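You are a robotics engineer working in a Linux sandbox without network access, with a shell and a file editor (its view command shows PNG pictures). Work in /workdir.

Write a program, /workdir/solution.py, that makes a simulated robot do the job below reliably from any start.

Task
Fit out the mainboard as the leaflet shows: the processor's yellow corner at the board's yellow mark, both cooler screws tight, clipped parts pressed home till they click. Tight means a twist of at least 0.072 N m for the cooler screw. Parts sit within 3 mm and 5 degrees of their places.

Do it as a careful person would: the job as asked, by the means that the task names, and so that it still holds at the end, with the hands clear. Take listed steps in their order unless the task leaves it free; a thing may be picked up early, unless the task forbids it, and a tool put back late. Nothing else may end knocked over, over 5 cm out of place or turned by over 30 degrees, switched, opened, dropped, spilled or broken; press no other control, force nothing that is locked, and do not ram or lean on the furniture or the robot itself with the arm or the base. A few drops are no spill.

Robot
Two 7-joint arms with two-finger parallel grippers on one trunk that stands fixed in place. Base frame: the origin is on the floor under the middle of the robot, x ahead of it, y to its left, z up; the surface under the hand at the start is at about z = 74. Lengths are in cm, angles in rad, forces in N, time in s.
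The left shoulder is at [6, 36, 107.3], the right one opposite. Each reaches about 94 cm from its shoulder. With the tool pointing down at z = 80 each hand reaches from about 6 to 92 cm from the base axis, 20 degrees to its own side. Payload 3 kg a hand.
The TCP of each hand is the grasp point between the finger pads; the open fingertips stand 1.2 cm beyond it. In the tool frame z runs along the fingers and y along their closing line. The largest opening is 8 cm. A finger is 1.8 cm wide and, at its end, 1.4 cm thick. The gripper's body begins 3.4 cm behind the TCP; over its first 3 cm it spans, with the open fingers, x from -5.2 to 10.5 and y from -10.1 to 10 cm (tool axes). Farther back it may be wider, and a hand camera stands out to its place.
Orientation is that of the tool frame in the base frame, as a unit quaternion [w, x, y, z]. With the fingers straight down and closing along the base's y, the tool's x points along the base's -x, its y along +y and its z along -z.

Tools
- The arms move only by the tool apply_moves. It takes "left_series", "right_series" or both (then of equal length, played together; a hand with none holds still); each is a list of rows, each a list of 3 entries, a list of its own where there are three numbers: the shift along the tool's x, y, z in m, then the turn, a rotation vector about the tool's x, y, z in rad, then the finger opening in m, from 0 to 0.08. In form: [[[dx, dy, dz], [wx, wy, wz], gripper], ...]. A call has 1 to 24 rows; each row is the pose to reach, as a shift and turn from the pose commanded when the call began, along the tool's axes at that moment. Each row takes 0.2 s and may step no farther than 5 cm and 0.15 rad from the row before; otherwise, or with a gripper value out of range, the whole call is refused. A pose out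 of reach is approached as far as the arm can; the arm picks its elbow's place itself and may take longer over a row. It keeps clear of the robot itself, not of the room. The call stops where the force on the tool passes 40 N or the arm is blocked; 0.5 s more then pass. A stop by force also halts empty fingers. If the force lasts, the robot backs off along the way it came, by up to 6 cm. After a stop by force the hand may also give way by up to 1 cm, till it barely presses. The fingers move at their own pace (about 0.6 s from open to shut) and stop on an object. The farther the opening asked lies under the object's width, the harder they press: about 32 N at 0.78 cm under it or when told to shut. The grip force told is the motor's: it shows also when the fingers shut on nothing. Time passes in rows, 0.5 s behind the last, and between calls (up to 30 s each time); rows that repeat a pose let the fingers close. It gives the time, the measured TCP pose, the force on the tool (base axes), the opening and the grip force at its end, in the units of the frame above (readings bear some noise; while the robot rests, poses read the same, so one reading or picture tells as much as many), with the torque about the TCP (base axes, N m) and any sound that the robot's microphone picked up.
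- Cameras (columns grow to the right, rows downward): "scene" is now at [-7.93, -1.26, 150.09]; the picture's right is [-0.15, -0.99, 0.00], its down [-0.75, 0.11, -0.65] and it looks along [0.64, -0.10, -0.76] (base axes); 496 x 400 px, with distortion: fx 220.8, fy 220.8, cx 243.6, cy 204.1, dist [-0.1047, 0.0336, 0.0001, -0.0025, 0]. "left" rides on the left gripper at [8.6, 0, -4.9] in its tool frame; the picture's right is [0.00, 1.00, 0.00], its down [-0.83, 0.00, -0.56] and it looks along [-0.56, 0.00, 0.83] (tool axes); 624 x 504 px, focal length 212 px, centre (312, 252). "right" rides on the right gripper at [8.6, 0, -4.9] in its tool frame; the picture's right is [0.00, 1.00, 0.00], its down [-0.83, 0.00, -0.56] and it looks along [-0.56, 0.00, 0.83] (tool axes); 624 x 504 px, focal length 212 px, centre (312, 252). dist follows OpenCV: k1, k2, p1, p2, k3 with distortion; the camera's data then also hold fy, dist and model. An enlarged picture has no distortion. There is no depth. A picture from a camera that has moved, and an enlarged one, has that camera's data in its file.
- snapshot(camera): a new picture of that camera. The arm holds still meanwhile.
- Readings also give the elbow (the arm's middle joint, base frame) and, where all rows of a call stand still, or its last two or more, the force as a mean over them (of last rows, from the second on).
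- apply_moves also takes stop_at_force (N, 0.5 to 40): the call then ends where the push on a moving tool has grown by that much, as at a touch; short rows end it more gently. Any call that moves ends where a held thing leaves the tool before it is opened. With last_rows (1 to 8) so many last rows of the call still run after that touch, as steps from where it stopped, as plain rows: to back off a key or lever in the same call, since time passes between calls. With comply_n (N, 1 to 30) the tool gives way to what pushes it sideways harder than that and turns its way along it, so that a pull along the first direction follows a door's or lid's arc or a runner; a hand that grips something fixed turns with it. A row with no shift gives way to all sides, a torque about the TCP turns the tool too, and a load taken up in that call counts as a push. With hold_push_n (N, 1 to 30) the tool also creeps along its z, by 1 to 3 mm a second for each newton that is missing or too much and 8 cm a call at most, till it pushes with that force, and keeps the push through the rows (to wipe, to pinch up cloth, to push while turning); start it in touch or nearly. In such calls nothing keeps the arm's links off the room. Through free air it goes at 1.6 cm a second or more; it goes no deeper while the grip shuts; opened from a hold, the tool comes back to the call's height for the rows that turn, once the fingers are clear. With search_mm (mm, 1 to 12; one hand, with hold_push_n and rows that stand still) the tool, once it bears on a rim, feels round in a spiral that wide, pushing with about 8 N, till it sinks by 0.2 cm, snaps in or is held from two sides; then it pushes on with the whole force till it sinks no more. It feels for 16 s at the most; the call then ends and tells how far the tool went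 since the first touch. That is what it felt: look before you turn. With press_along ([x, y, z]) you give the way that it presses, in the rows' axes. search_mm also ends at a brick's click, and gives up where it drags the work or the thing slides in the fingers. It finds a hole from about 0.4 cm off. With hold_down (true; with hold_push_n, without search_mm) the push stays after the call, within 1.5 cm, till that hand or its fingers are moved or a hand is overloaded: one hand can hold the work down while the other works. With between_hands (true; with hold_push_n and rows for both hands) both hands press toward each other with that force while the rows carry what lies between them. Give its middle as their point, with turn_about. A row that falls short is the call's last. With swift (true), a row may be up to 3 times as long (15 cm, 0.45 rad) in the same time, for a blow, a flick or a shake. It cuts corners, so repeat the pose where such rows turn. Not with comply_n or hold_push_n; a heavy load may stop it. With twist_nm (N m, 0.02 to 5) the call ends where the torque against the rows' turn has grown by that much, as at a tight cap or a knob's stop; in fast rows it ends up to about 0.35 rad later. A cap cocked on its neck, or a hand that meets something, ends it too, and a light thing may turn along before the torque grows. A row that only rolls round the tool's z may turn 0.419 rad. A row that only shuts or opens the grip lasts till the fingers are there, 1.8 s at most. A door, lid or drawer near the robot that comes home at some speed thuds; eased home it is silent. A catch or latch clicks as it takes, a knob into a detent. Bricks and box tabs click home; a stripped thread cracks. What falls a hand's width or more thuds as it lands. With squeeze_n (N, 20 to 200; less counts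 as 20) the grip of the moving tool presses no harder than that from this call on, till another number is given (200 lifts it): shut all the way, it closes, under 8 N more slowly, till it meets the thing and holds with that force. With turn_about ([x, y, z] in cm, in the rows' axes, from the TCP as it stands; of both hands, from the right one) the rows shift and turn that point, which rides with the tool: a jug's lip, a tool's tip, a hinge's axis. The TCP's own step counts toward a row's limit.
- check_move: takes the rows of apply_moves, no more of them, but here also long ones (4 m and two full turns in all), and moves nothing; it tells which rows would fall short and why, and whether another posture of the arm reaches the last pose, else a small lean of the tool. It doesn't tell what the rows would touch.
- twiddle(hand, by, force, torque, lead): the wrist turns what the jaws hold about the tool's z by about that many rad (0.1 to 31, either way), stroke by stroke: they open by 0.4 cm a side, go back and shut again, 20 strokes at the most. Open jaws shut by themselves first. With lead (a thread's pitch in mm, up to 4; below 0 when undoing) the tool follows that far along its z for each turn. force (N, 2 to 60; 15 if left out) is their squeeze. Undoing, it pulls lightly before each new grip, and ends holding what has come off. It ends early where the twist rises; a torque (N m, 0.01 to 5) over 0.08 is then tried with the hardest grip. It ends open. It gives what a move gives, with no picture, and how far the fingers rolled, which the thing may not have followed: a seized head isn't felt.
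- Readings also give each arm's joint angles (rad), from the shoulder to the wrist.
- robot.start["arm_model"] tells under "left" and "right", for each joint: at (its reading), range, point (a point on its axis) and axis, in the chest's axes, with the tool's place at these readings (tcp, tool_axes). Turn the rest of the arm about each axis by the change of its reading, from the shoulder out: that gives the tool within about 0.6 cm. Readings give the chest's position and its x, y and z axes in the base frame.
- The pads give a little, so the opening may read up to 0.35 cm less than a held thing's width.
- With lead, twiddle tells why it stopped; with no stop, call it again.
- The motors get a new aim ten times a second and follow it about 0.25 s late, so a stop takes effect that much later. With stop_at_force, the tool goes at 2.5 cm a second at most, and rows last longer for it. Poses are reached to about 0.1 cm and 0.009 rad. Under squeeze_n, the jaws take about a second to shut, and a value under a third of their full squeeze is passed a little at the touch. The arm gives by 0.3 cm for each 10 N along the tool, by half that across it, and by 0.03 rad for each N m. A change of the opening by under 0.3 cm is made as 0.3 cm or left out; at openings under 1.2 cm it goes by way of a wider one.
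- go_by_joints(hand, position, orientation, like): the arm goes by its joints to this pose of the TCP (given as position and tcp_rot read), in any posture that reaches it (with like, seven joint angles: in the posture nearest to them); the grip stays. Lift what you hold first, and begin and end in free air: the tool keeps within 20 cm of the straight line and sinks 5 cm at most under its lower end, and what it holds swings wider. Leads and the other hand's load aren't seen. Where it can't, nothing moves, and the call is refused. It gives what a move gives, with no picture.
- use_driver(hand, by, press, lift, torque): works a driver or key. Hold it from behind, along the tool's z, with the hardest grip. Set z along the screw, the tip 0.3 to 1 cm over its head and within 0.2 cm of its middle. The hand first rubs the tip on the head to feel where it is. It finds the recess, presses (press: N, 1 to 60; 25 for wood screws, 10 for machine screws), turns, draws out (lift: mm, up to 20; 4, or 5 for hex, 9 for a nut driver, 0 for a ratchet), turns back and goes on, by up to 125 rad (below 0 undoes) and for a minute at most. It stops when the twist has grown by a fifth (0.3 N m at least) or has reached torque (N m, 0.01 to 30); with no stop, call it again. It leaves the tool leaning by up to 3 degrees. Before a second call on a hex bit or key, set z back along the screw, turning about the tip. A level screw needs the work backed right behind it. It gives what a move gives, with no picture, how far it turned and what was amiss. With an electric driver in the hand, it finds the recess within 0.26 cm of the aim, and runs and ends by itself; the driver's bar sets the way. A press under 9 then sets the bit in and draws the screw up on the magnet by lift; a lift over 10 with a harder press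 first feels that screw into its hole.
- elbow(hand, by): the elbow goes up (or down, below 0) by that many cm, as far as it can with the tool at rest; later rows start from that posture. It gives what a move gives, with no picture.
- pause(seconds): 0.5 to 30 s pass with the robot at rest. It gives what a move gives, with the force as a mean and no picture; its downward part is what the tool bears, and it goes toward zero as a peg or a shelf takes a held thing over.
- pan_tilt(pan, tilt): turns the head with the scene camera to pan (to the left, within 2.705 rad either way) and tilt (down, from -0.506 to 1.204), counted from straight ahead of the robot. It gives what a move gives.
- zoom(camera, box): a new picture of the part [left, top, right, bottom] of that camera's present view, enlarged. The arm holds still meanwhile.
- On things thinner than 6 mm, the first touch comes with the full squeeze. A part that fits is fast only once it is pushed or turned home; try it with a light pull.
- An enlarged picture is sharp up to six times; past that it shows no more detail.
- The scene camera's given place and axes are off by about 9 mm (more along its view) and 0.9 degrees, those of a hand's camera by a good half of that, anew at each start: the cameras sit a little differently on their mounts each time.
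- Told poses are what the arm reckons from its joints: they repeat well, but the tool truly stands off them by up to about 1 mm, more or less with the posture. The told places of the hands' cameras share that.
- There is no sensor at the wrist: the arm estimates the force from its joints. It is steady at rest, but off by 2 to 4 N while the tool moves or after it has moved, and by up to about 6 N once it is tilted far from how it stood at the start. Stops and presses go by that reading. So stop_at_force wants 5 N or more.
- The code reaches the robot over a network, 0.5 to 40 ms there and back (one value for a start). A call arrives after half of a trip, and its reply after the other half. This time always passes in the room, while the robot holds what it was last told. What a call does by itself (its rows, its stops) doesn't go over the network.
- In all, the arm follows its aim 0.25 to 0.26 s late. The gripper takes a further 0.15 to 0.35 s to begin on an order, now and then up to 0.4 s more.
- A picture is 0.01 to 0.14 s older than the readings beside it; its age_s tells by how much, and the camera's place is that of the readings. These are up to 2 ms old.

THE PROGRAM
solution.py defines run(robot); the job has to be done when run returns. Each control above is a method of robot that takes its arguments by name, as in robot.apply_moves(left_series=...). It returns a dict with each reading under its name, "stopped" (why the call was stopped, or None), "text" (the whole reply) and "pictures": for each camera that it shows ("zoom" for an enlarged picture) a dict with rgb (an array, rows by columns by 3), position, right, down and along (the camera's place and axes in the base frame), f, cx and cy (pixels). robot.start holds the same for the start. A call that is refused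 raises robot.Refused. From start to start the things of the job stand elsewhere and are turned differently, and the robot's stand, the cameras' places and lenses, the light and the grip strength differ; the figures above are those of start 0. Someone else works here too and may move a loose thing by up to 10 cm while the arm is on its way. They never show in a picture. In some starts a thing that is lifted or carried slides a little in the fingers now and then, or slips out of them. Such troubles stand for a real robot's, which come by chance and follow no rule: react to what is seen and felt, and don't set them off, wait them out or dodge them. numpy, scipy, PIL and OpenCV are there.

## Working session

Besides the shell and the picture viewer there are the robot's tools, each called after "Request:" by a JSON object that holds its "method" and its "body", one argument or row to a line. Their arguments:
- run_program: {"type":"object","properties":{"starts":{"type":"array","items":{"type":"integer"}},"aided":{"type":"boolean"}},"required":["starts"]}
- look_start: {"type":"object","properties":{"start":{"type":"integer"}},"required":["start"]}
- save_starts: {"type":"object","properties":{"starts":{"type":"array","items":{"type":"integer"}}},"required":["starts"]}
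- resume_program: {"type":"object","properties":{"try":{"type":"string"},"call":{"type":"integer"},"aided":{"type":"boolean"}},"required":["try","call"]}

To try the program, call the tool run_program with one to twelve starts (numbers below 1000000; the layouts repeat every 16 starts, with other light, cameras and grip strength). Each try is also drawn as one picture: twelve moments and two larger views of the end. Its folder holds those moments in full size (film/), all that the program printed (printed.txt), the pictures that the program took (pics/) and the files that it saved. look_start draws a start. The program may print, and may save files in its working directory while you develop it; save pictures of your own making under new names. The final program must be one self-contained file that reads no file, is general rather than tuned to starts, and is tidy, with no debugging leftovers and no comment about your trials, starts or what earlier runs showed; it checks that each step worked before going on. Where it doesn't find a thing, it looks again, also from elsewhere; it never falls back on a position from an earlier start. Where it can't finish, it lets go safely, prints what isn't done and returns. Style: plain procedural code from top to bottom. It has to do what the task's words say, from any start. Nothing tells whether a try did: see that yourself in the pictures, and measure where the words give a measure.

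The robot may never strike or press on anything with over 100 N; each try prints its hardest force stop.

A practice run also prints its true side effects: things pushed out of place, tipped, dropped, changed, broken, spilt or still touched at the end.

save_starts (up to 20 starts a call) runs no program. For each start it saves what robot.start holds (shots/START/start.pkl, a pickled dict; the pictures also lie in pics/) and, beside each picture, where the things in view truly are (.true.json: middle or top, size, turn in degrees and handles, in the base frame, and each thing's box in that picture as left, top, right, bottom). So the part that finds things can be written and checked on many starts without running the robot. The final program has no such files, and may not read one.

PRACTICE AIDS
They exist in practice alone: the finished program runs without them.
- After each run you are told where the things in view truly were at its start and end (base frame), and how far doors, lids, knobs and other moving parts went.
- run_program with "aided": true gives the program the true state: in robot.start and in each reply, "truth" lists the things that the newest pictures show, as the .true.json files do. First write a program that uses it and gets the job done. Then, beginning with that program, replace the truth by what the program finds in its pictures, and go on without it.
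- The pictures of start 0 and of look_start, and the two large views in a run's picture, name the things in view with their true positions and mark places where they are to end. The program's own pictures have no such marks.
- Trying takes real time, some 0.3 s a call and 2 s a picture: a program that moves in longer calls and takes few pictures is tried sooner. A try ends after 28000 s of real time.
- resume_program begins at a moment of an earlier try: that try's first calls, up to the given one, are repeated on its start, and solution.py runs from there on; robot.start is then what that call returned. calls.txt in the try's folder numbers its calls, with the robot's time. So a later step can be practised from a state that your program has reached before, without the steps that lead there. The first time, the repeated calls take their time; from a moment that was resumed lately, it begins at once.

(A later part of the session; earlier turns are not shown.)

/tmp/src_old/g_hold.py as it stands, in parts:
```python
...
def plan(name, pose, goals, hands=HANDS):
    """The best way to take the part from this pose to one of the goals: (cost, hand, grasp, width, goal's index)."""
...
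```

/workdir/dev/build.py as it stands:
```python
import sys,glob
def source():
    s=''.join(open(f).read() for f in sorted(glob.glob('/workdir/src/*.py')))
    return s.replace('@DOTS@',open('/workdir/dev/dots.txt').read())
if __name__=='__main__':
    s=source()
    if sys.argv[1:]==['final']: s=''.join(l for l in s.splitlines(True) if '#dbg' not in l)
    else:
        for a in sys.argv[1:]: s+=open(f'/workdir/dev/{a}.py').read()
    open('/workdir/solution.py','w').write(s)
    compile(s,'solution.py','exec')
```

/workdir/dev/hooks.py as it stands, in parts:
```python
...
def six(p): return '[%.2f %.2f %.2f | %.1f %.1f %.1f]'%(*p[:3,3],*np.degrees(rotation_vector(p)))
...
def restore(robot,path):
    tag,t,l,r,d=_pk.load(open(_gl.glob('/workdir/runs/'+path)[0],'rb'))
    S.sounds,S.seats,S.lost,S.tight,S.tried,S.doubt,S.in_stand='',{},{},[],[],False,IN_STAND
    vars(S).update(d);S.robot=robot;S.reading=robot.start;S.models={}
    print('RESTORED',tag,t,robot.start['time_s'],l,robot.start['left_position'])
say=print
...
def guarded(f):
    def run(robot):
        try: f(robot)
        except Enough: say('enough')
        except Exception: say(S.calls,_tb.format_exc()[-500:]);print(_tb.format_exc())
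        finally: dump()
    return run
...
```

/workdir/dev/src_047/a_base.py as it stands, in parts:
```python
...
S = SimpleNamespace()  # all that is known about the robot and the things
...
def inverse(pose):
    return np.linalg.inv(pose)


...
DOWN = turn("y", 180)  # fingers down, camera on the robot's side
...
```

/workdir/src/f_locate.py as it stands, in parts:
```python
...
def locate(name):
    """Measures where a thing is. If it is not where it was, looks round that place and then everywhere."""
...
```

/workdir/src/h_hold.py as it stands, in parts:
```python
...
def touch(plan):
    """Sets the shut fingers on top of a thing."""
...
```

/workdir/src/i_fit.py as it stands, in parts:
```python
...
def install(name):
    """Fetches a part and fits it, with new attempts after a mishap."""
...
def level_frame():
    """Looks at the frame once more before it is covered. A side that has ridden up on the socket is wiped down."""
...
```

```bash
cd /workdir; cat src/g_plan.py
```

```text
# ---------------------------------------------------------------- planning

def from_above(cost, yaw, span, x, y, tips, top):
    """Grasps (cost, pose, width) with the fingertips at the height tips, upright and leaning."""
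    result = []
    for lean in np.radians([0, -12, 12, -24, 24, -36, 36, -48, 48]):
        depth = top - tips
        corner = (1.2 * np.sin(lean) - 0.9 * np.cos(lean) * np.sign(lean)) * max(1 - depth / 1.8, 0)
        corner *= min(1, 0.9 * abs(np.tan(lean)) / depth)  # a shallow grasp is made with the pad's lower corner
        pose = shift(-corner, 0, tips + 1.2 * np.cos(lean) + 0.9 * abs(np.sin(lean))) @ spin([0, -lean, 0]) @ DOWN
        result.append((cost + 8 * lean ** 2 + abs(lean), flat(x, y, 0, yaw) @ pose, span))
    return result


def seen_from(frame, grasps):
    return [(cost, frame @ pose, span) for cost, pose, span in grasps]


def holds_from(grasps, rolls=(0,), play=0.8):
    """The grasps, either way round, with the tool's pose and the fingers' width both shut and open.

    To a thin thing, the open fingers may come rolled about its x by some degrees; shutting them turns it square.
    """
    table = [(cost + abs(roll) / 9, pose @ turn("z", flip), span, span - 0.4, span + play + abs(roll) / 18,
              shift(*pose[:3, 3]) @ turn("x", roll) @ shift(*-pose[:3, 3]) @ pose @ turn("z", flip), roll == 0)
             for cost, pose, span in grasps for flip in (0, 180) for roll in rolls if span < 3 or not roll]
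    return SimpleNamespace(**dict(zip(("cost", "grasp", "span", "least", "opening", "reach", "square"),
                                      map(np.array, zip(*table)))))


def hold_of(holds, k):
    return SimpleNamespace(**{key: values[k] for key, values in vars(holds).items()})


def part(seat, ways, entry, home, grasps, clips=True, **options):
    """A part: its seat on the board, in how many ways it fits there, how far above the seat it may first
    meet something, under which height it has found its way in, and how it can be held."""
    return SimpleNamespace(seats=np.array([flat(*seat, 360 * k / ways) for k in range(ways)]), entry=entry,
                           home=home, clips=clips, holds=holds_from(grasps, **options))


SCREW_LYING = inverse(POSTURES["screw"][0]) @ shift(z=TABLE)
SCREW_GRASPS = (
    [(abs(lean) / 15 + 0.3 * abs(x), shift(z=1.17) @ turn("y", lean) @ shift(x, 0, 0.95) @ DOWN, 0.9)
     for lean in (0, -10, 10, -20, 20) for x in (0, -0.45, 0.45) if x * lean <= 0]
    + [(0, SCREW_LYING @ shift(-0.22, 0, 1.28) @ DOWN, 0.45)]
    + seen_from(SCREW_LYING, from_above(1, 0, 0.9, 1.13, 0, 0.08, 0.8)))
VIDEO_GRASPS = (
    [grasp for x in (0.3, -1.3) for grasp in from_above(abs(x), 0, 2.1, x, -0.975, 4.1, 6.33)]
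    + [grasp for x, bottom in ((7.4, 0.54), (-3.1, 0)) for grasp in seen_from(
        turn("x", -90), from_above(0, 0, 6.33 - bottom, x, -(6.33 + bottom) / 2, -1.1, 0.9))]
    + seen_from(turn("x", 90), from_above(0, 0, 5.5, 7.4, 3.5, 0.4, 1.93)))
MEMORY_GRASPS = [grasp for y in (0, -2.5, 2.5) for grasp in from_above(abs(y), 90, 0.62, 0, y, 1.9, 3.45)]
NETWORK_GRASPS = [grasp for x in (0.3, -1.3, 1.8) for grasp in from_above(abs(x - 0.3), 0, 0.76, x, -0.3, 3.2, 5)]
PARTS = {  # in the leaflet's order
    "processor": part((-1.4, 4, 0.3), 1, 0.3, 0.13, from_above(0, 0, 3.15, 0, 0, 0.2, 0.44)
                      + from_above(0.3, 90, 3.15, 0, 0, 0.2, 0.44), clips=False, play=0.4),
    "frame": part((-1.4, 4, 0), 4, 0.75, 0.18, from_above(0, 0, 5.78, 0, 0, 0.2, 0.7)
                  + from_above(0, 90, 5.78, 0, 0, 0.2, 0.7), clips=False),
    "low sink": part((-1.4, 8.8, 0.14), 2, 0.75, 0.4, from_above(0, 0, 1.6, 0, 0, 0.75, 1.5)
                     + from_above(3, 90, 4.8, 0, 0, 0.8, 1.5)),
    "tall sink": part((-8.6, 4.4, 0.14), 2, 0.75, 0.4, from_above(0, 0, 4.6, 0, 0, 1.0, 2.2)
                      + from_above(1, 90, 2.2, 0, 0, 0.7, 2.2)),
    "drive sink": part((-3.6, -1.4, 0.14), 2, 0.75, 0.4, from_above(0, 0, 2.2, 0, 0, 0.64, 1)
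                       + from_above(3, 90, 6, 0, 0, 0.45, 1)),
    "chipset sink": part((8, -6.8, 0.14), 2, 0.75, 0.4, from_above(0, 0, 3.6, 0, 0, 0.25, 1.2)
                         + from_above(0.5, 0, 3.6, 0, 0, 0.66, 1.2) + from_above(3, 90, 2.6, 0, 0, 0.45, 1.2)),
    "cooler": part((-1.4, 4, 0.74), 2, 0.95, 0.25, from_above(0, 0, 5.8, 0, 0, 1.3, 3)
                   + from_above(2, 90, 5.8, 0, 0, 1.4, 3), clips=False),
    "screw 1": part((3.3, 4, 0.82), 48, 0.55, 0.25, SCREW_GRASPS, clips=False),
    "screw 2": part((-6.1, 4, 0.82), 48, 0.55, 0.25, SCREW_GRASPS, clips=False),
    "fan": part((-1.4, 4, 3.74), 4, 0.6, 0.35, from_above(0, 0, 6, 0, 0, 0.25, 1.5)
                + from_above(0, 90, 6, 0, 0, 0.25, 1.5)),
    "memory 1": part((6.6, 2.8, 0.19), 1, 0.6, 0.37, MEMORY_GRASPS),
    "memory 2": part((9, 2.8, 0.19), 1, 0.6, 0.37, MEMORY_GRASPS),
    "network card": part((-6.35, -8.8, 0.15), 1, 0.6, 0.37, NETWORK_GRASPS),
    "video card": part((-3.2, -4.4, 0.15), 1, 0.8, 0.45, VIDEO_GRASPS, rolls=(0, -11, 11, -20, 20, -28, 28)),
}
DRIVER_HOLDS = holds_from(from_above(0, 90, 4.2, 0, 0, 18.2, 21.7) + from_above(1, 0, 4.2, 0, 0, 18.2, 21.7), play=1.6)


def pinched(points, pose, spare):
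    """The range in the tool's y of the points that lie between the pads, taken as larger by spare."""
    x, y, z = apply(inverse(pose), points).T
    y = y[(np.abs(x) < 0.9 + spare) & (np.abs(z - 0.3) < 0.9 + spare)]
    return np.array([y.min(), y.max()]) if len(y) else np.zeros(2)


def makeshift_holds(name, play=0.8, askew=False):
    """Holds for a thing that has fallen anyhow: from above, closing along one of its own axes.

    Askew, they close in any direction, and the thing may turn in the fingers as they shut.
    """
    model, vertical, grasps = model_of(name), S.things[name][2, :3], []
    ways, skin = np.eye(3)[np.abs(vertical) < 0.55], np.vstack([model.face, model.edge])
    if name == "network card":  # its chips leave no room for a fingertip
        skin = np.vstack([skin, skin[(np.abs(skin[:, 1]) < 0.1) & (skin[:, 2] > 0.56)] - [0, 0.6, 0]])
    for across in [(turn("z", yaw) @ S.things[name])[0, :3] for yaw in range(0, 180, 15)] if askew else ways:
        frame, up = np.eye(4), unit(vertical - across * (vertical @ across))
        frame[:3, :3] = np.column_stack([np.cross(across, up), across, up])
        frame[:3, 3] = model.middle
        points = apply(inverse(frame), skin)
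        step = min(model.radius / 3, 1.1)
        count = int((points[:, 0].max() + 0.5) / step)
        for x in step * np.arange(-count, count + 1):
            top = points[np.abs(points[:, 0] - x) < 0.9, 2].max(initial=-np.inf)
            for tips in {max(points[:, 2].min() + 0.1, top - depth) for depth in (0.32, 0.5, 1, 1.7)[not askew:]}:
                for cost, pose, _ in from_above(abs(x) / 3, 0, 0, x, 0, tips, top) if top > tips + 0.2 else []:
                    inner, outer = pinched(points, pose, -0.1), pinched(points, pose, 0.1)
                    if 0.3 < np.ptp(inner) and np.ptp(outer) < 7.2 and (askew or np.ptp(outer) < np.ptp(inner) + 0.1):
                        span = outer if askew else inner
                        grasps.append((cost + 0.6 / (top - tips), frame @ pose @ shift(y=span.mean()), np.ptp(span)))
    if not grasps:
        raise NoWay(f"the {name} offers no hold")
    holds = holds_from(grasps, play=play)
    holds.least *= not askew
    return holds


def hand_gaps(poses, openings, others, floor=TABLE):
    """The least gap to the others of the hand at each pose with each opening, and on its way in."""
    least = np.zeros(len(poses))
    for opening in np.unique(openings):
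        these = openings == opening
        least[these] = np.minimum(*(gaps(poses[these] @ shift(z=-back), hand_boxes(opening), others, floor)
                                    for back in (0, 1.5)))
    return least


def strain(hand, poses, openings, others, rise=3.5, slack=0.0):
    """How awkward each pose is for the hand, which also has to rise from it; infinite where it cannot.

    With slack, the hand may seem to overlap the others by that much.
    """
    costs = np.full(len(poses), np.inf)
    gap = hand_gaps(poses, openings, others) + slack
    fine = np.flatnonzero(gap > 0.03)
    if len(fine):
        angles, room = postures(hand, poses[fine])
        room = np.minimum(room, postures(hand, raised(poses[fine], rise))[1])
        gap = np.minimum.reduce([gap[fine], arm_gaps(hand, angles) + 0.5,
                                 hand_gaps(raised(poses[fine], 1.5), openings[fine], others) + slack])
        costs[fine] = np.where(np.minimum(room, gap) > 0.03, 0.12 / room.clip(0.03) + 0.1 / gap.clip(0.03), np.inf)
    return costs


def easiest(hand, places, grasps, openings, others, rise=3.5, slack=0.0):
    """For each grasp, the least strain with the thing at one of the places, and that place."""
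    poses = (np.asarray(places)[:, None] @ grasps).reshape(-1, 4, 4)
    table = strain(hand, poses, np.tile(openings, len(places)), others, rise, slack).reshape(len(places), -1)
    return table.min(0), np.asarray(places)[table.argmin(0)]


def hold_costs(name, holds):
    """The costs of the holds; infinite where the gripper's body would touch the thing."""
    poses, halves = hand_boxes(8)
    clear = gaps(holds.grasp, (poses[6:], halves[6:]), model_of(name).boxes, -np.inf) > 0.15
    return np.where(clear, holds.cost, np.inf)


def seat_costs(name, hand, holds):
    """The strain of seating the part with this hand in each of the holds."""
    return easiest(hand, S.things["board"] @ PARTS[name].seats, holds.grasp, holds.span + 0.4, obstacles(name))[0]


def meetings(name, giver, given, taken):
    """Low poses of the part in free air where the one hand can hold it so and the other take it so."""
    down, across = unit(given[:3, 2] + taken[:3, 2]), unit(taken[:3, 2] - given[:3, 2]) * side_of(giver)
    level = np.eye(4)
    level[:3, :3] = np.cross(down, across), across, -down
    level = level @ shift(*-(given[:3, 3] + taken[:3, 3]) / 2)
    poses = np.array([flat(x, y, z, yaw) @ turn("y", lean) @ level for x in (42, 52, 62) for y in (-24, -12, 0, 12, 24)
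                      for z in (79, 83, 88, 94) for yaw in (0, -30, 30) for lean in (0, -20)])
    others = obstacles(name)
    costs = np.where(gaps(poses, model_of(name).boxes, others) > 2, (poses @ given)[:, 2, 3] / 10, np.inf)
    under = np.array([shift(*apply(pose, model_of(name).middle)[:2], TABLE + 2) for pose in poses])
    costs += gaps(under, (np.eye(4)[None], np.array([[6, 6, 2]])), others, -np.inf) < 0  # bare table is the safest
    costs += np.maximum(S.table_edge + 14 - under[:, 0, 3], 0) / 5
    for hand, grasp in ((giver, given), (other_hand(giver), taken)):
        fine = np.flatnonzero(np.isfinite(costs) & (gaps(poses @ grasp, hand_boxes(8), others) > 1.5))
        if not len(fine):
            return []
        angles, room = postures(hand, poses[fine] @ grasp)
        room = np.minimum(room, postures(hand, poses[fine] @ grasp @ shift(z=-8))[1])
        more = np.full(len(poses), np.inf)
        more[fine] = np.where((room > 0.2) & (arm_gaps(hand, angles) > 1), 0.5 / room.clip(0.2), np.inf)
        costs += more
    return poses[np.argsort(costs)[:min(6, np.isfinite(costs).sum())]]


def taking_costs(name, taker):
    """The costs of the part's holds for a hand that is to take it over and seat it."""
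    holds = PARTS[name].holds
    return np.where(holds.square, hold_costs(name, holds) + seat_costs(name, taker, holds), np.inf)


def handovers(name, giver, given, span, costs, slack=0.0):
    """The ways in which the other hand can take the part over, as its hold and the part's pose."""
    holds = PARTS[name].holds
    gap = hand_gaps(holds.grasp, holds.opening, placed(hand_boxes(span + 0.5), given), -np.inf) + slack
    askew = np.abs(holds.grasp[:, :3, 2] @ given[:3, 2]) < 0.95
    costs = np.where((gap > 0.05) & askew, costs + 0.1 / gap.clip(0.05), np.inf)
    for k in np.argsort(costs)[:min(4, np.isfinite(costs).sum())]:
        for pose in meetings(name, giver, given, holds.grasp[k]):
            yield hold_of(holds, k), pose


def free_spots(name, lying=None):
    """Poses at which the thing could lie on the bare table, as usual or in the given postures."""
    model = model_of(name)
    places = [shift(x, y) for x in np.arange(S.table_edge + model.radius + 3, 70, 3) for y in range(-48, 49, 3)]
    room = (shift(z=TABLE + 2)[None], np.array([[model.radius + 2.5] * 2 + [1]]))
    costs = [max(np.linalg.norm(place[:2, 3] - shoulder(hand)[:2]) for hand in HANDS) - 2 * gap
             + 0.25 * np.linalg.norm(place[:2, 3] - middle_of(name)[:2]) if gap > 0 else np.inf
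             for place, gap in zip(places, gaps(places, room, obstacles(name), -np.inf))]
    chosen = []
    for k in np.argsort(costs)[:np.isfinite(costs).sum()]:
        if len(chosen) < 4 and all(np.linalg.norm(places[k] - other) > 7 for other in chosen):
            chosen.append(places[k])
    return [place @ turn("z", yaw) @ shift(*-apply(pose, model.middle)[:2]) @ pose for place in chosen
            for yaw in range(0, 360, 45) for pose in lying or ON_TABLE.get(name.rstrip(" 12"), [shift(z=TABLE)])]


def fingertips(pose, span):
    return apply(pose, [[0, -span / 2, 1.2], [0, span / 2, 1.2]])


def staleness(name, tips):
    """How often the thing has been tried with the fingertips at about these places."""
    distances = [min(np.abs(tips - old.tips).max(), np.abs(tips - old.tips[::-1]).max())
                 for old in S.tried.get(name, [])]
    return np.exp(-np.square(distances)).sum()


def picks_of(name, holds, rise=3.5, slack=0.0):
    """The ways to take the thing up, the easiest first; those that have been tried before cost more."""
    pose, picks = S.things[name], []
    standing = name in SCREWS and abs(pose[2, 2]) > 0.9
    alike = [pose @ turn("z", yaw) for yaw in (range(0, 360, 30) if standing else [0])]
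    for hand in HANDS:
        costs, poses = easiest(hand, alike, holds.reach, holds.opening, obstacles(name), rise, slack)
        costs += hold_costs(name, holds)
        fine = np.flatnonzero(np.isfinite(costs))
        shut = hand_gaps(poses[fine] @ holds.reach[fine], holds.span[fine], obstacles(name), -np.inf)
        for k in fine[shut > -0.1 - slack]:  # else the fingers would pinch a neighbour too
            tips = fingertips(poses[k] @ holds.reach[k], holds.span[k])
            picks.append(SimpleNamespace(cost=costs[k] + 1.2 * staleness(name, tips), hand=hand, number=k,
                                         pose=poses[k], hold=hold_of(holds, k), tips=tips))
    return sorted(picks, key=lambda plan: plan.cost)


def cheapest(picks, more):
    """The best pick, given what each hold costs each hand later on, and its cost; None if there is none."""
    costs = [plan.cost + more[plan.hand][plan.number] for plan in picks] + [np.inf]
    return picks[np.argmin(costs)] if min(costs) < np.inf else None, min(costs)


def pick_to_pass(name, picks):
    """The easiest pick after which the other hand can take the part over and seat it."""
    costs = {hand: taking_costs(name, other_hand(hand)) for hand in HANDS}
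    for plan in picks[:400]:
        for _ in handovers(name, plan.hand, plan.hold.grasp, plan.hold.span, costs[plan.hand]):
            return plan
    return None


def pick_to_lay(name, picks):
    """The easiest pick after which the part can be laid on the table the right way up."""
    spots = free_spots(name)
    for plan in [plan for plan in picks if spots and (spots[0] @ plan.hold.grasp)[2, 2] < -0.5][:24]:
        if easiest(plan.hand, spots, plan.hold.grasp[None], [plan.hold.span + 0.6], obstacles(name))[0][0] < np.inf:
            return plan
    return None


def plan_hold(name, holds, laid, slack=0.0):
    """How to pick the part up in one of the holds, to "seat" it or to "lay" it down in a handier way.

    It is laid down where there is no other way, or, unless that has been done before, only an awkward one.
    """
    picks = picks_of(name, holds, slack=slack)
    direct, cost = cheapest(picks, {hand: seat_costs(name, hand, holds) for hand in HANDS})
    print("plan", name, slack, len(picks), round(float(cost), 1))  #dbg
    aside = pick_to_lay(name, picks) if cost > 6 else None
    if laid or name in CARDS + SCREWS or not aside:
        plan = direct or pick_to_pass(name, picks)
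        if plan:
            return plan, "seat"
    if aside:
        return aside, "lay"
    raise NoWay(f"no hand can take the {name}")


def plan_free(name, play, slack):
    """How to pick a hemmed-in part up anyhow, so as to put it down on the bare table."""
    for plan in picks_of(name, makeshift_holds(name, play, askew=True), slack=slack):
        print("plan askew", name, play, round(float(plan.cost), 1))  #dbg
        return plan, "free"
    raise NoWay(f"no hand can take the {name}")


def plan_touch(name, point, step):
    """How to set the shut fingers on top of the thing over a point, and move them by a step."""
    model = model_of(name)
    skin = apply(S.things[name], np.vstack([model.face, model.edge]))
    top = skin[np.linalg.norm((skin - point)[:, :2], axis=1) < 1.2, 2].max(initial=0)
    touches = np.array([touch for yaw in range(0, 360, 30)
                        for _, touch, _ in from_above(0, yaw, 0, *point[:2], top, top + 0.05)[:5]])
    table = [sum(strain(hand, ends, np.zeros(len(touches)), obstacles(name)) for ends in (touches, step @ touches))
             + 20 * (1 + touches[:, 2, 2]) for hand in HANDS]
    if not np.isfinite(table).any():
        raise NoWay(f"no hand can get at the top of the {name}")
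    side, k = np.unravel_index(np.argmin(table), (2, len(touches)))
    print("plan touch", name, step[:2, 3], round(top, 2), np.min(table).round(1))  #dbg
    return SimpleNamespace(hand=HANDS[side], touch=touches[k], step=step, tips=fingertips(touches[k], 0))


def plan_drag(name):
    """How to slide a part that lies flat away from the things round it."""
    model, pose, others, middle = model_of(name), S.things[name], obstacles(name), middle_of(name)
    outline = apply(pose, model.edge)
    if middle[2] > TABLE + 2:
        raise NoWay(f"the {name} does not lie flat")
    steps = np.array([flat(0, 0, 0, yaw) @ shift(length) @ turn("z", -yaw) for yaw in range(0, 360, 20)
                      for length in np.arange(0, 12, 0.5)])
    gap = gaps(steps @ pose, model.cores, others, -np.inf).reshape(18, -1)
    room = gaps(steps @ shift(*middle[:2]) @ resting(name, pose), model.cores, others, -np.inf)
    passable = np.minimum.accumulate(gap, 1).ravel() > min(gap[0, 0], 0) - 0.1
    inside = outline[:, 0].min() + steps[:, 0, 3] > min(S.table_edge + 3, outline[:, 0].min())
    costs = np.linalg.norm(steps[:, :2, 3], axis=1) / 8 - room.clip(None, 2.8)
    costs[~(passable & inside & (room > max(room[0], 0) + 0.6))] = np.inf
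    for step in steps[np.argsort(costs)[:min(8, np.isfinite(costs).sum())]]:
        try:
            return plan_touch(name, middle, step), "drag"
        except NoWay:
            continue
    raise NoWay(f"the {name} cannot be slid clear")


def plan_pick(name, laid):
    """How to get at the part, and what for. A method that has failed where the part now lies comes last."""
    loose = seat_taken(name, S.things[name]) is None
    methods = [(not loose, lambda: (plan_touch(name, S.things[name][:3, 3], shift()), "press")),
               (True, lambda: plan_hold(name, PARTS[name].holds, laid)),
               (True, lambda: plan_hold(name, makeshift_holds(name), laid)),
               (loose, lambda: plan_drag(name)),
               (True, lambda: plan_hold(name, makeshift_holds(name, 0.4), laid, 0.15)),
               (loose, lambda: plan_free(name, 0.7, 0)),
               (loose, lambda: plan_free(name, 0.4, 0.15)),
               (loose, lambda: plan_free(name, 0.3, 0.35))]
    failed = [old.method for old in S.tried.get(name, []) if np.linalg.norm(old.middle - middle_of(name)) < 1]
    usable = [k for k, (suits, _) in enumerate(methods) if suits]
    for k in sorted(usable, key=lambda k: max(failed.count(k) - (k == 1), 0)):
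        try:
            plan, purpose = methods[k][1]()
        except NoWay:
            continue
        S.tried.setdefault(name, []).append(SimpleNamespace(method=k, tips=plan.tips, middle=middle_of(name)))
        return plan, purpose
    raise Trouble(f"no hand can take the {name}")


def plan_driver():
    """How to pick the driver up so that it reaches both screws and its stand."""
    stops = [S.things["board"] @ PARTS[name].seats[::4] @ shift(z=1) for name in SCREWS]
    stops.append(driver_places(range(0, 360, 30)))
    for makeshift in (False, True):
        holds = makeshift_holds("driver") if makeshift else DRIVER_HOLDS
        more = {hand: sum(easiest(hand, places, holds.grasp, holds.span, obstacles("driver"))[0]
                          for places in stops) for hand in HANDS}
        plan, cost = cheapest(picks_of("driver", holds, 8), more)
        print("plan driver", makeshift, cost)  #dbg
        if plan:
            S.tried.setdefault("driver", []).append(plan)
            return plan
    raise Trouble("no hand can bring the driver to the screws")


def driver_places(yaws):
    """The driver's pose in its stand, turned by each of these angles."""
    return np.array([S.things["stand"] @ S.in_stand @ turn("z", yaw) for yaw in yaws])
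```

```bash
cd /workdir; grep -l restore dev/*.py; grep -n "def start_up" -A28 src/*.py; grep -n "def prepare" -A30 src/*.py; grep -n "def model_of" -A12 src/*.py; grep -n "TRUE moved" runs/050_start310/debug.txt | head; sed -n 375,385p runs/050_start310/calls.txt | cut -c1-150; grep -n "CHECKPOINT drive sink\|CHECKPOINT chipset" runs/050_start310/debug.txt
```

```text
dev/e17.py
dev/e5.py
dev/e6.py
dev/e7.py
dev/e8.py
dev/e9.py
dev/hooks.py
src/e_look.py:54:def start_up(robot):
src/e_look.py-55-    S.robot, S.reading, S.models, S.things = robot, robot.start, {}, {}
src/e_look.py-56-    S.sounds, S.seats, S.lost, S.tight, S.tried, S.doubt = "", {}, {}, [], {}, False
src/e_look.py-57-    S.random, S.in_stand, S.before, S.rejected = np.random.default_rng(0), IN_STAND, [], []
src/e_look.py-58-    S.arms, S.chest = robot.start["arm_model"], shift(*robot.start["chest position"])
src/e_look.py-59-    S.chest[:3, :3] = np.transpose(robot.start["chest axes"])
src/e_look.py-60-    S.opening, S.held = dict.fromkeys(HANDS, 8.0), dict.fromkeys(HANDS)
src/e_look.py-61-    S.aim, S.resting, S.mount = {hand: tool(hand) for hand in HANDS}, True, {}
src/e_look.py-62-    S.balance = {hand: np.ones(3, np.float32) for hand in HANDS}
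src/e_look.py-63-    S.plain = {hand: as_view(hand, robot.start["pictures"][hand]) for hand in HANDS}
src/e_look.py-64-    for hand in HANDS:
src/e_look.py-65-        picture = robot.start["pictures"][hand]
src/e_look.py-66-        told = shift(*picture["position"])
src/e_look.py-67-        told[:3, :3] = Rotation.from_matrix(np.transpose([picture[k] for k in ("right", "down", "along")])).as_matrix()
src/e_look.py-68-        S.mount[hand] = inverse(tool(hand)) @ told
src/f_locate.py:211:def prepare():
src/f_locate.py-212-    """Finds all things, and how the cameras sit on the hands."""
src/f_locate.py-213-    S.things = {}
src/f_locate.py-214-    views = survey()
src/f_locate.py-215-    balance_white(views)
src/f_locate.py-216-    S.table_edge = table_edge(views)
src/f_locate.py-217-    boards = search("board", blanked(views, []))[0]
src/f_locate.py-218-    if not len(boards):
src/f_locate.py-219-        raise Trouble("the board is not to be seen")
src/f_locate.py-220-    S.things["board"] = boards[0]
src/f_locate.py-221-    take_stock(views)
src/f_locate.py-222-    S.things = {"board": find_board_and_mounts(S.things["board"])}
src/f_locate.py-223-    take_stock(views)
src/f_locate.py-224-    checkpoint("stock")  #dbg
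src/f_locate.py-225-    for pose in candidates(SCREWS[0], views, middle_of("block"), 35):
src/f_locate.py-226-        missing = [name for name in SCREWS if name not in S.things]
src/f_locate.py-227-        if missing and not is_other(missing[0], pose):
src/f_locate.py-228-            pose, match = inspect(missing[0], pose)
src/f_locate.py-229-            if match > clear_match(missing[0]) and not is_other(missing[0], pose):
src/f_locate.py-230-                put(missing[0], pose)
src/b_models.py:221:def model_of(name):
src/b_models.py-222-    kind = name.rstrip(" 12")
src/b_models.py-223-    if kind not in S.models:
src/b_models.py-224-        S.models[kind] = build_model(SHAPES[kind])
src/b_models.py-225-    return S.models[kind]
62:102: TRUE moved processor [55.5, -9.4, 76.1] -94.0 0 first [48.6 18.3 75.7 -8.3  0. ]
88:145: TRUE moved socket frame [55.5, -9.4, 76.0] -4.0 0 first [32.2 23.2 74.4  7.7  0. ]
94:159: TRUE moved low regulator heat sink [41.2, 30.3, 74.7] -45.0 0 first [46.6 25.9 74.7 -4.4  0. ]
149:273: TRUE moved low regulator heat sink [60.3, -9.7, 76.5] -94.0 0 first [46.6 25.9 74.7 -4.4  0. ]
185:333: TRUE moved tall regulator heat sink [56.4, -2.3, 76.9] 86.0 0 first [62.9 10.1 75.1  6.1  0. ]
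224:384: TRUE moved socket frame [55.3, -9.2, 76.2] -4.0 6 first [32.2 23.2 74.4  7.7  0. ]
225:384: TRUE moved drive heat sink [50.0, -6.6, 76.3] 86.0 0 first [57.  26.  74.5 14.1  0. ]
262:443: TRUE moved bare mainboard [51.0, -10.3, 76.1] -94.0 0 first [ 51.4 -10.5  76.1  -9.4   0. ]
263:443: TRUE moved processor [55.1, -9.2, 76.1] -94.0 0 first [48.6 18.3 75.7 -8.3  0. ]
264:443: TRUE moved tall regulator heat sink [56.0, -2.0, 76.9] 86.0 0 first [62.9 10.1 75.1  6.1  0. ]
375 580.3 s apply_moves
376 581.0 s apply_moves
377 581.7 s apply_moves
378 582.8 s apply_moves
379 583.8 s apply_moves
380 584.5 s apply_moves
381 585.6 s elbow
382 588.3 s apply_moves
383 589.4 s pause
384 589.4 s zoom
385 591.0 s apply_moves
222:380: CHECKPOINT drive sink 380 584.5 cpu 66 MB 362
261:437: CHECKPOINT chipset sink 437 655.4 cpu 68 MB 362
742:1268: CHECKPOINT drive sink 1268 1979.3 cpu 175 MB 363
743:1268: CHECKPOINT chipset sink 1268 1979.3 cpu 175 MB 363
```

```bash
cd /workdir; cat dev/e17.py; cat > dev/e21.py <<'EOF'

# wipe test on a really tilted frame
MAX_TROUBLES=12
def _true(n):
    return [(t['centre'],t['yaw'],t['tilt']) for t in getattr(S,'truth',[]) if t['name']==n]
_w0=wipe
def wipe(plan):
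    say('wipe',S.calls,plan.hand,six(inverse(S.things['board'])@plan.touch@DOWN),_true('socket frame'))
    return _w0(plan)
def _run(robot):
    S.before,S.rejected=[],[]
    restore(robot,STATE)
    install('chipset sink')
    say('before',S.calls,_true('socket frame'),_true('processor'))
    level_frame()
    say('after',S.calls,_true('socket frame'),_true('processor'))
    install('cooler');locate('board');say(_true('processor cooler'),_true('socket frame'),_true('processor'))
run=guarded(_run)
EOF
echo "STATE='050_start310/state_drive_sink_380.pkl'" > dev/s1.py
python3 dev/build.py hooks e21 s1
```

```text
@guarded
def run(robot):
    restore(robot,'045_start272/state_trouble_356.pkl');S.tried={};S.calls=0
    install('memory 2');say(S.calls,list(S.seats));clear_hands()
```

Request:
{"method": "resume_program", "body": {
  "try": "050_start310",
  "call": 380,
  "aided": true
}}

```text
start 310: the program ran to its end; ended at 2073 s after 802 calls; force stops 0; side effects: none; picture: runs/052_start310/film.png
truly, at the start (base frame, cm): bare mainboard middle [51.4, -10.5, 76.1], turned -94.0 degrees; processor middle [48.6, 18.3, 75.7], turned -83.0 degrees; socket frame middle [32.2, 23.2, 74.4], turned 77.0 degrees; processor cooler middle [72.0, 20.0, 75.8], turned -75.0 degrees; tall regulator heat sink middle [62.9, 10.1, 75.1], turned 61.0 degrees; low regulator heat sink middle [46.6, 25.9, 74.7], turned -44.0 degrees; chipset heat sink middle [38.6, 10.5, 74.6], turned 8.0 degrees; drive heat sink middle [57.0, 26.0, 74.5], turned 141.0 degrees; cooler screw middle [65.9, 3.6, 74.4], turned 71.0 degrees; cooler screw middle [58.1, 15.4, 74.4], turned -132.0 degrees; cooler fan middle [47.3, 36.2, 74.7], turned -27.0 degrees; memory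 stick middle [41.4, -39.5, 76.3], turned -177.0 degrees; memory stick middle [45.8, -39.3, 76.3], turned -177.0 degrees; video card middle [56.6, -48.5, 75.7], turned -20.0 degrees; network card middle [51.8, -39.5, 77.6], turned -87.0 degrees; cross screwdriver middle [71.6, -42.5, 84.1], turned -95.0 degrees
truly, at the end (base frame, cm): bare mainboard middle [51.1, -10.3, 76.1], turned -94.0 degrees; processor middle [55.2, -9.1, 76.1], turned -94.0 degrees; socket frame middle [55.2, -9.2, 76.0], turned -4.0 degrees; processor cooler middle [55.2, -9.2, 78.1], turned 86.0 degrees; tall regulator heat sink middle [56.1, -2.0, 76.9], turned 86.0 degrees; low regulator heat sink middle [60.0, -9.5, 76.5], turned -94.0 degrees; chipset heat sink middle [43.7, -17.8, 76.4], turned 86.0 degrees; drive heat sink middle [50.0, -6.6, 76.3], turned 86.0 degrees; cooler screw middle [65.9, 3.6, 74.4], turned 71.0 degrees; cooler screw middle [58.1, 15.4, 74.4], turned -132.0 degrees; cooler fan middle [47.3, 36.2, 74.7], turned -27.0 degrees; memory stick middle [41.4, -39.5, 76.3], turned -177.0 degrees; memory stick middle [45.8, -39.3, 76.3], turned -177.0 degrees; video card middle [56.6, -48.5, 75.7], turned -20.0 degrees; network card middle [51.8, -39.5, 77.6], turned -87.0 degrees; screw block middle [50.3, 9.5, 74.7], turned 0.0 degrees
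before 415 [([55.3, -9.2, 76.2], -4.0, 6)] [([55.2, -9.1, 76.1], -94.0, 0)]
wipe 424 left [-1.38 1.78 2.52 | 0.0 -0.0 94.1] [([55.3, -9.2, 76.2], -4.0, 6)]
wipe 450 left [-1.44 6.36 2.48 | 0.0 -0.0 94.1] [([55.1, -9.1, 76.2], -4.0, 6)]
after 479 [([55.2, -9.2, 76.0], -4.0, 0)] [([55.2, -9.1, 76.1], -94.0, 0)]
500 the cooler has slipped out of the fingers
597 the cooler is not to be seen
690 the cooler is not to be seen
793 the cooler is not to be seen
895 the cooler is not to be seen
1008 the cooler is not to be seen
[([55.2, -9.2, 78.1], 86.0, 0)] [([55.2, -9.2, 76.0], -4.0, 0)] [([55.2, -9.1, 76.1], -94.0, 0)]
```

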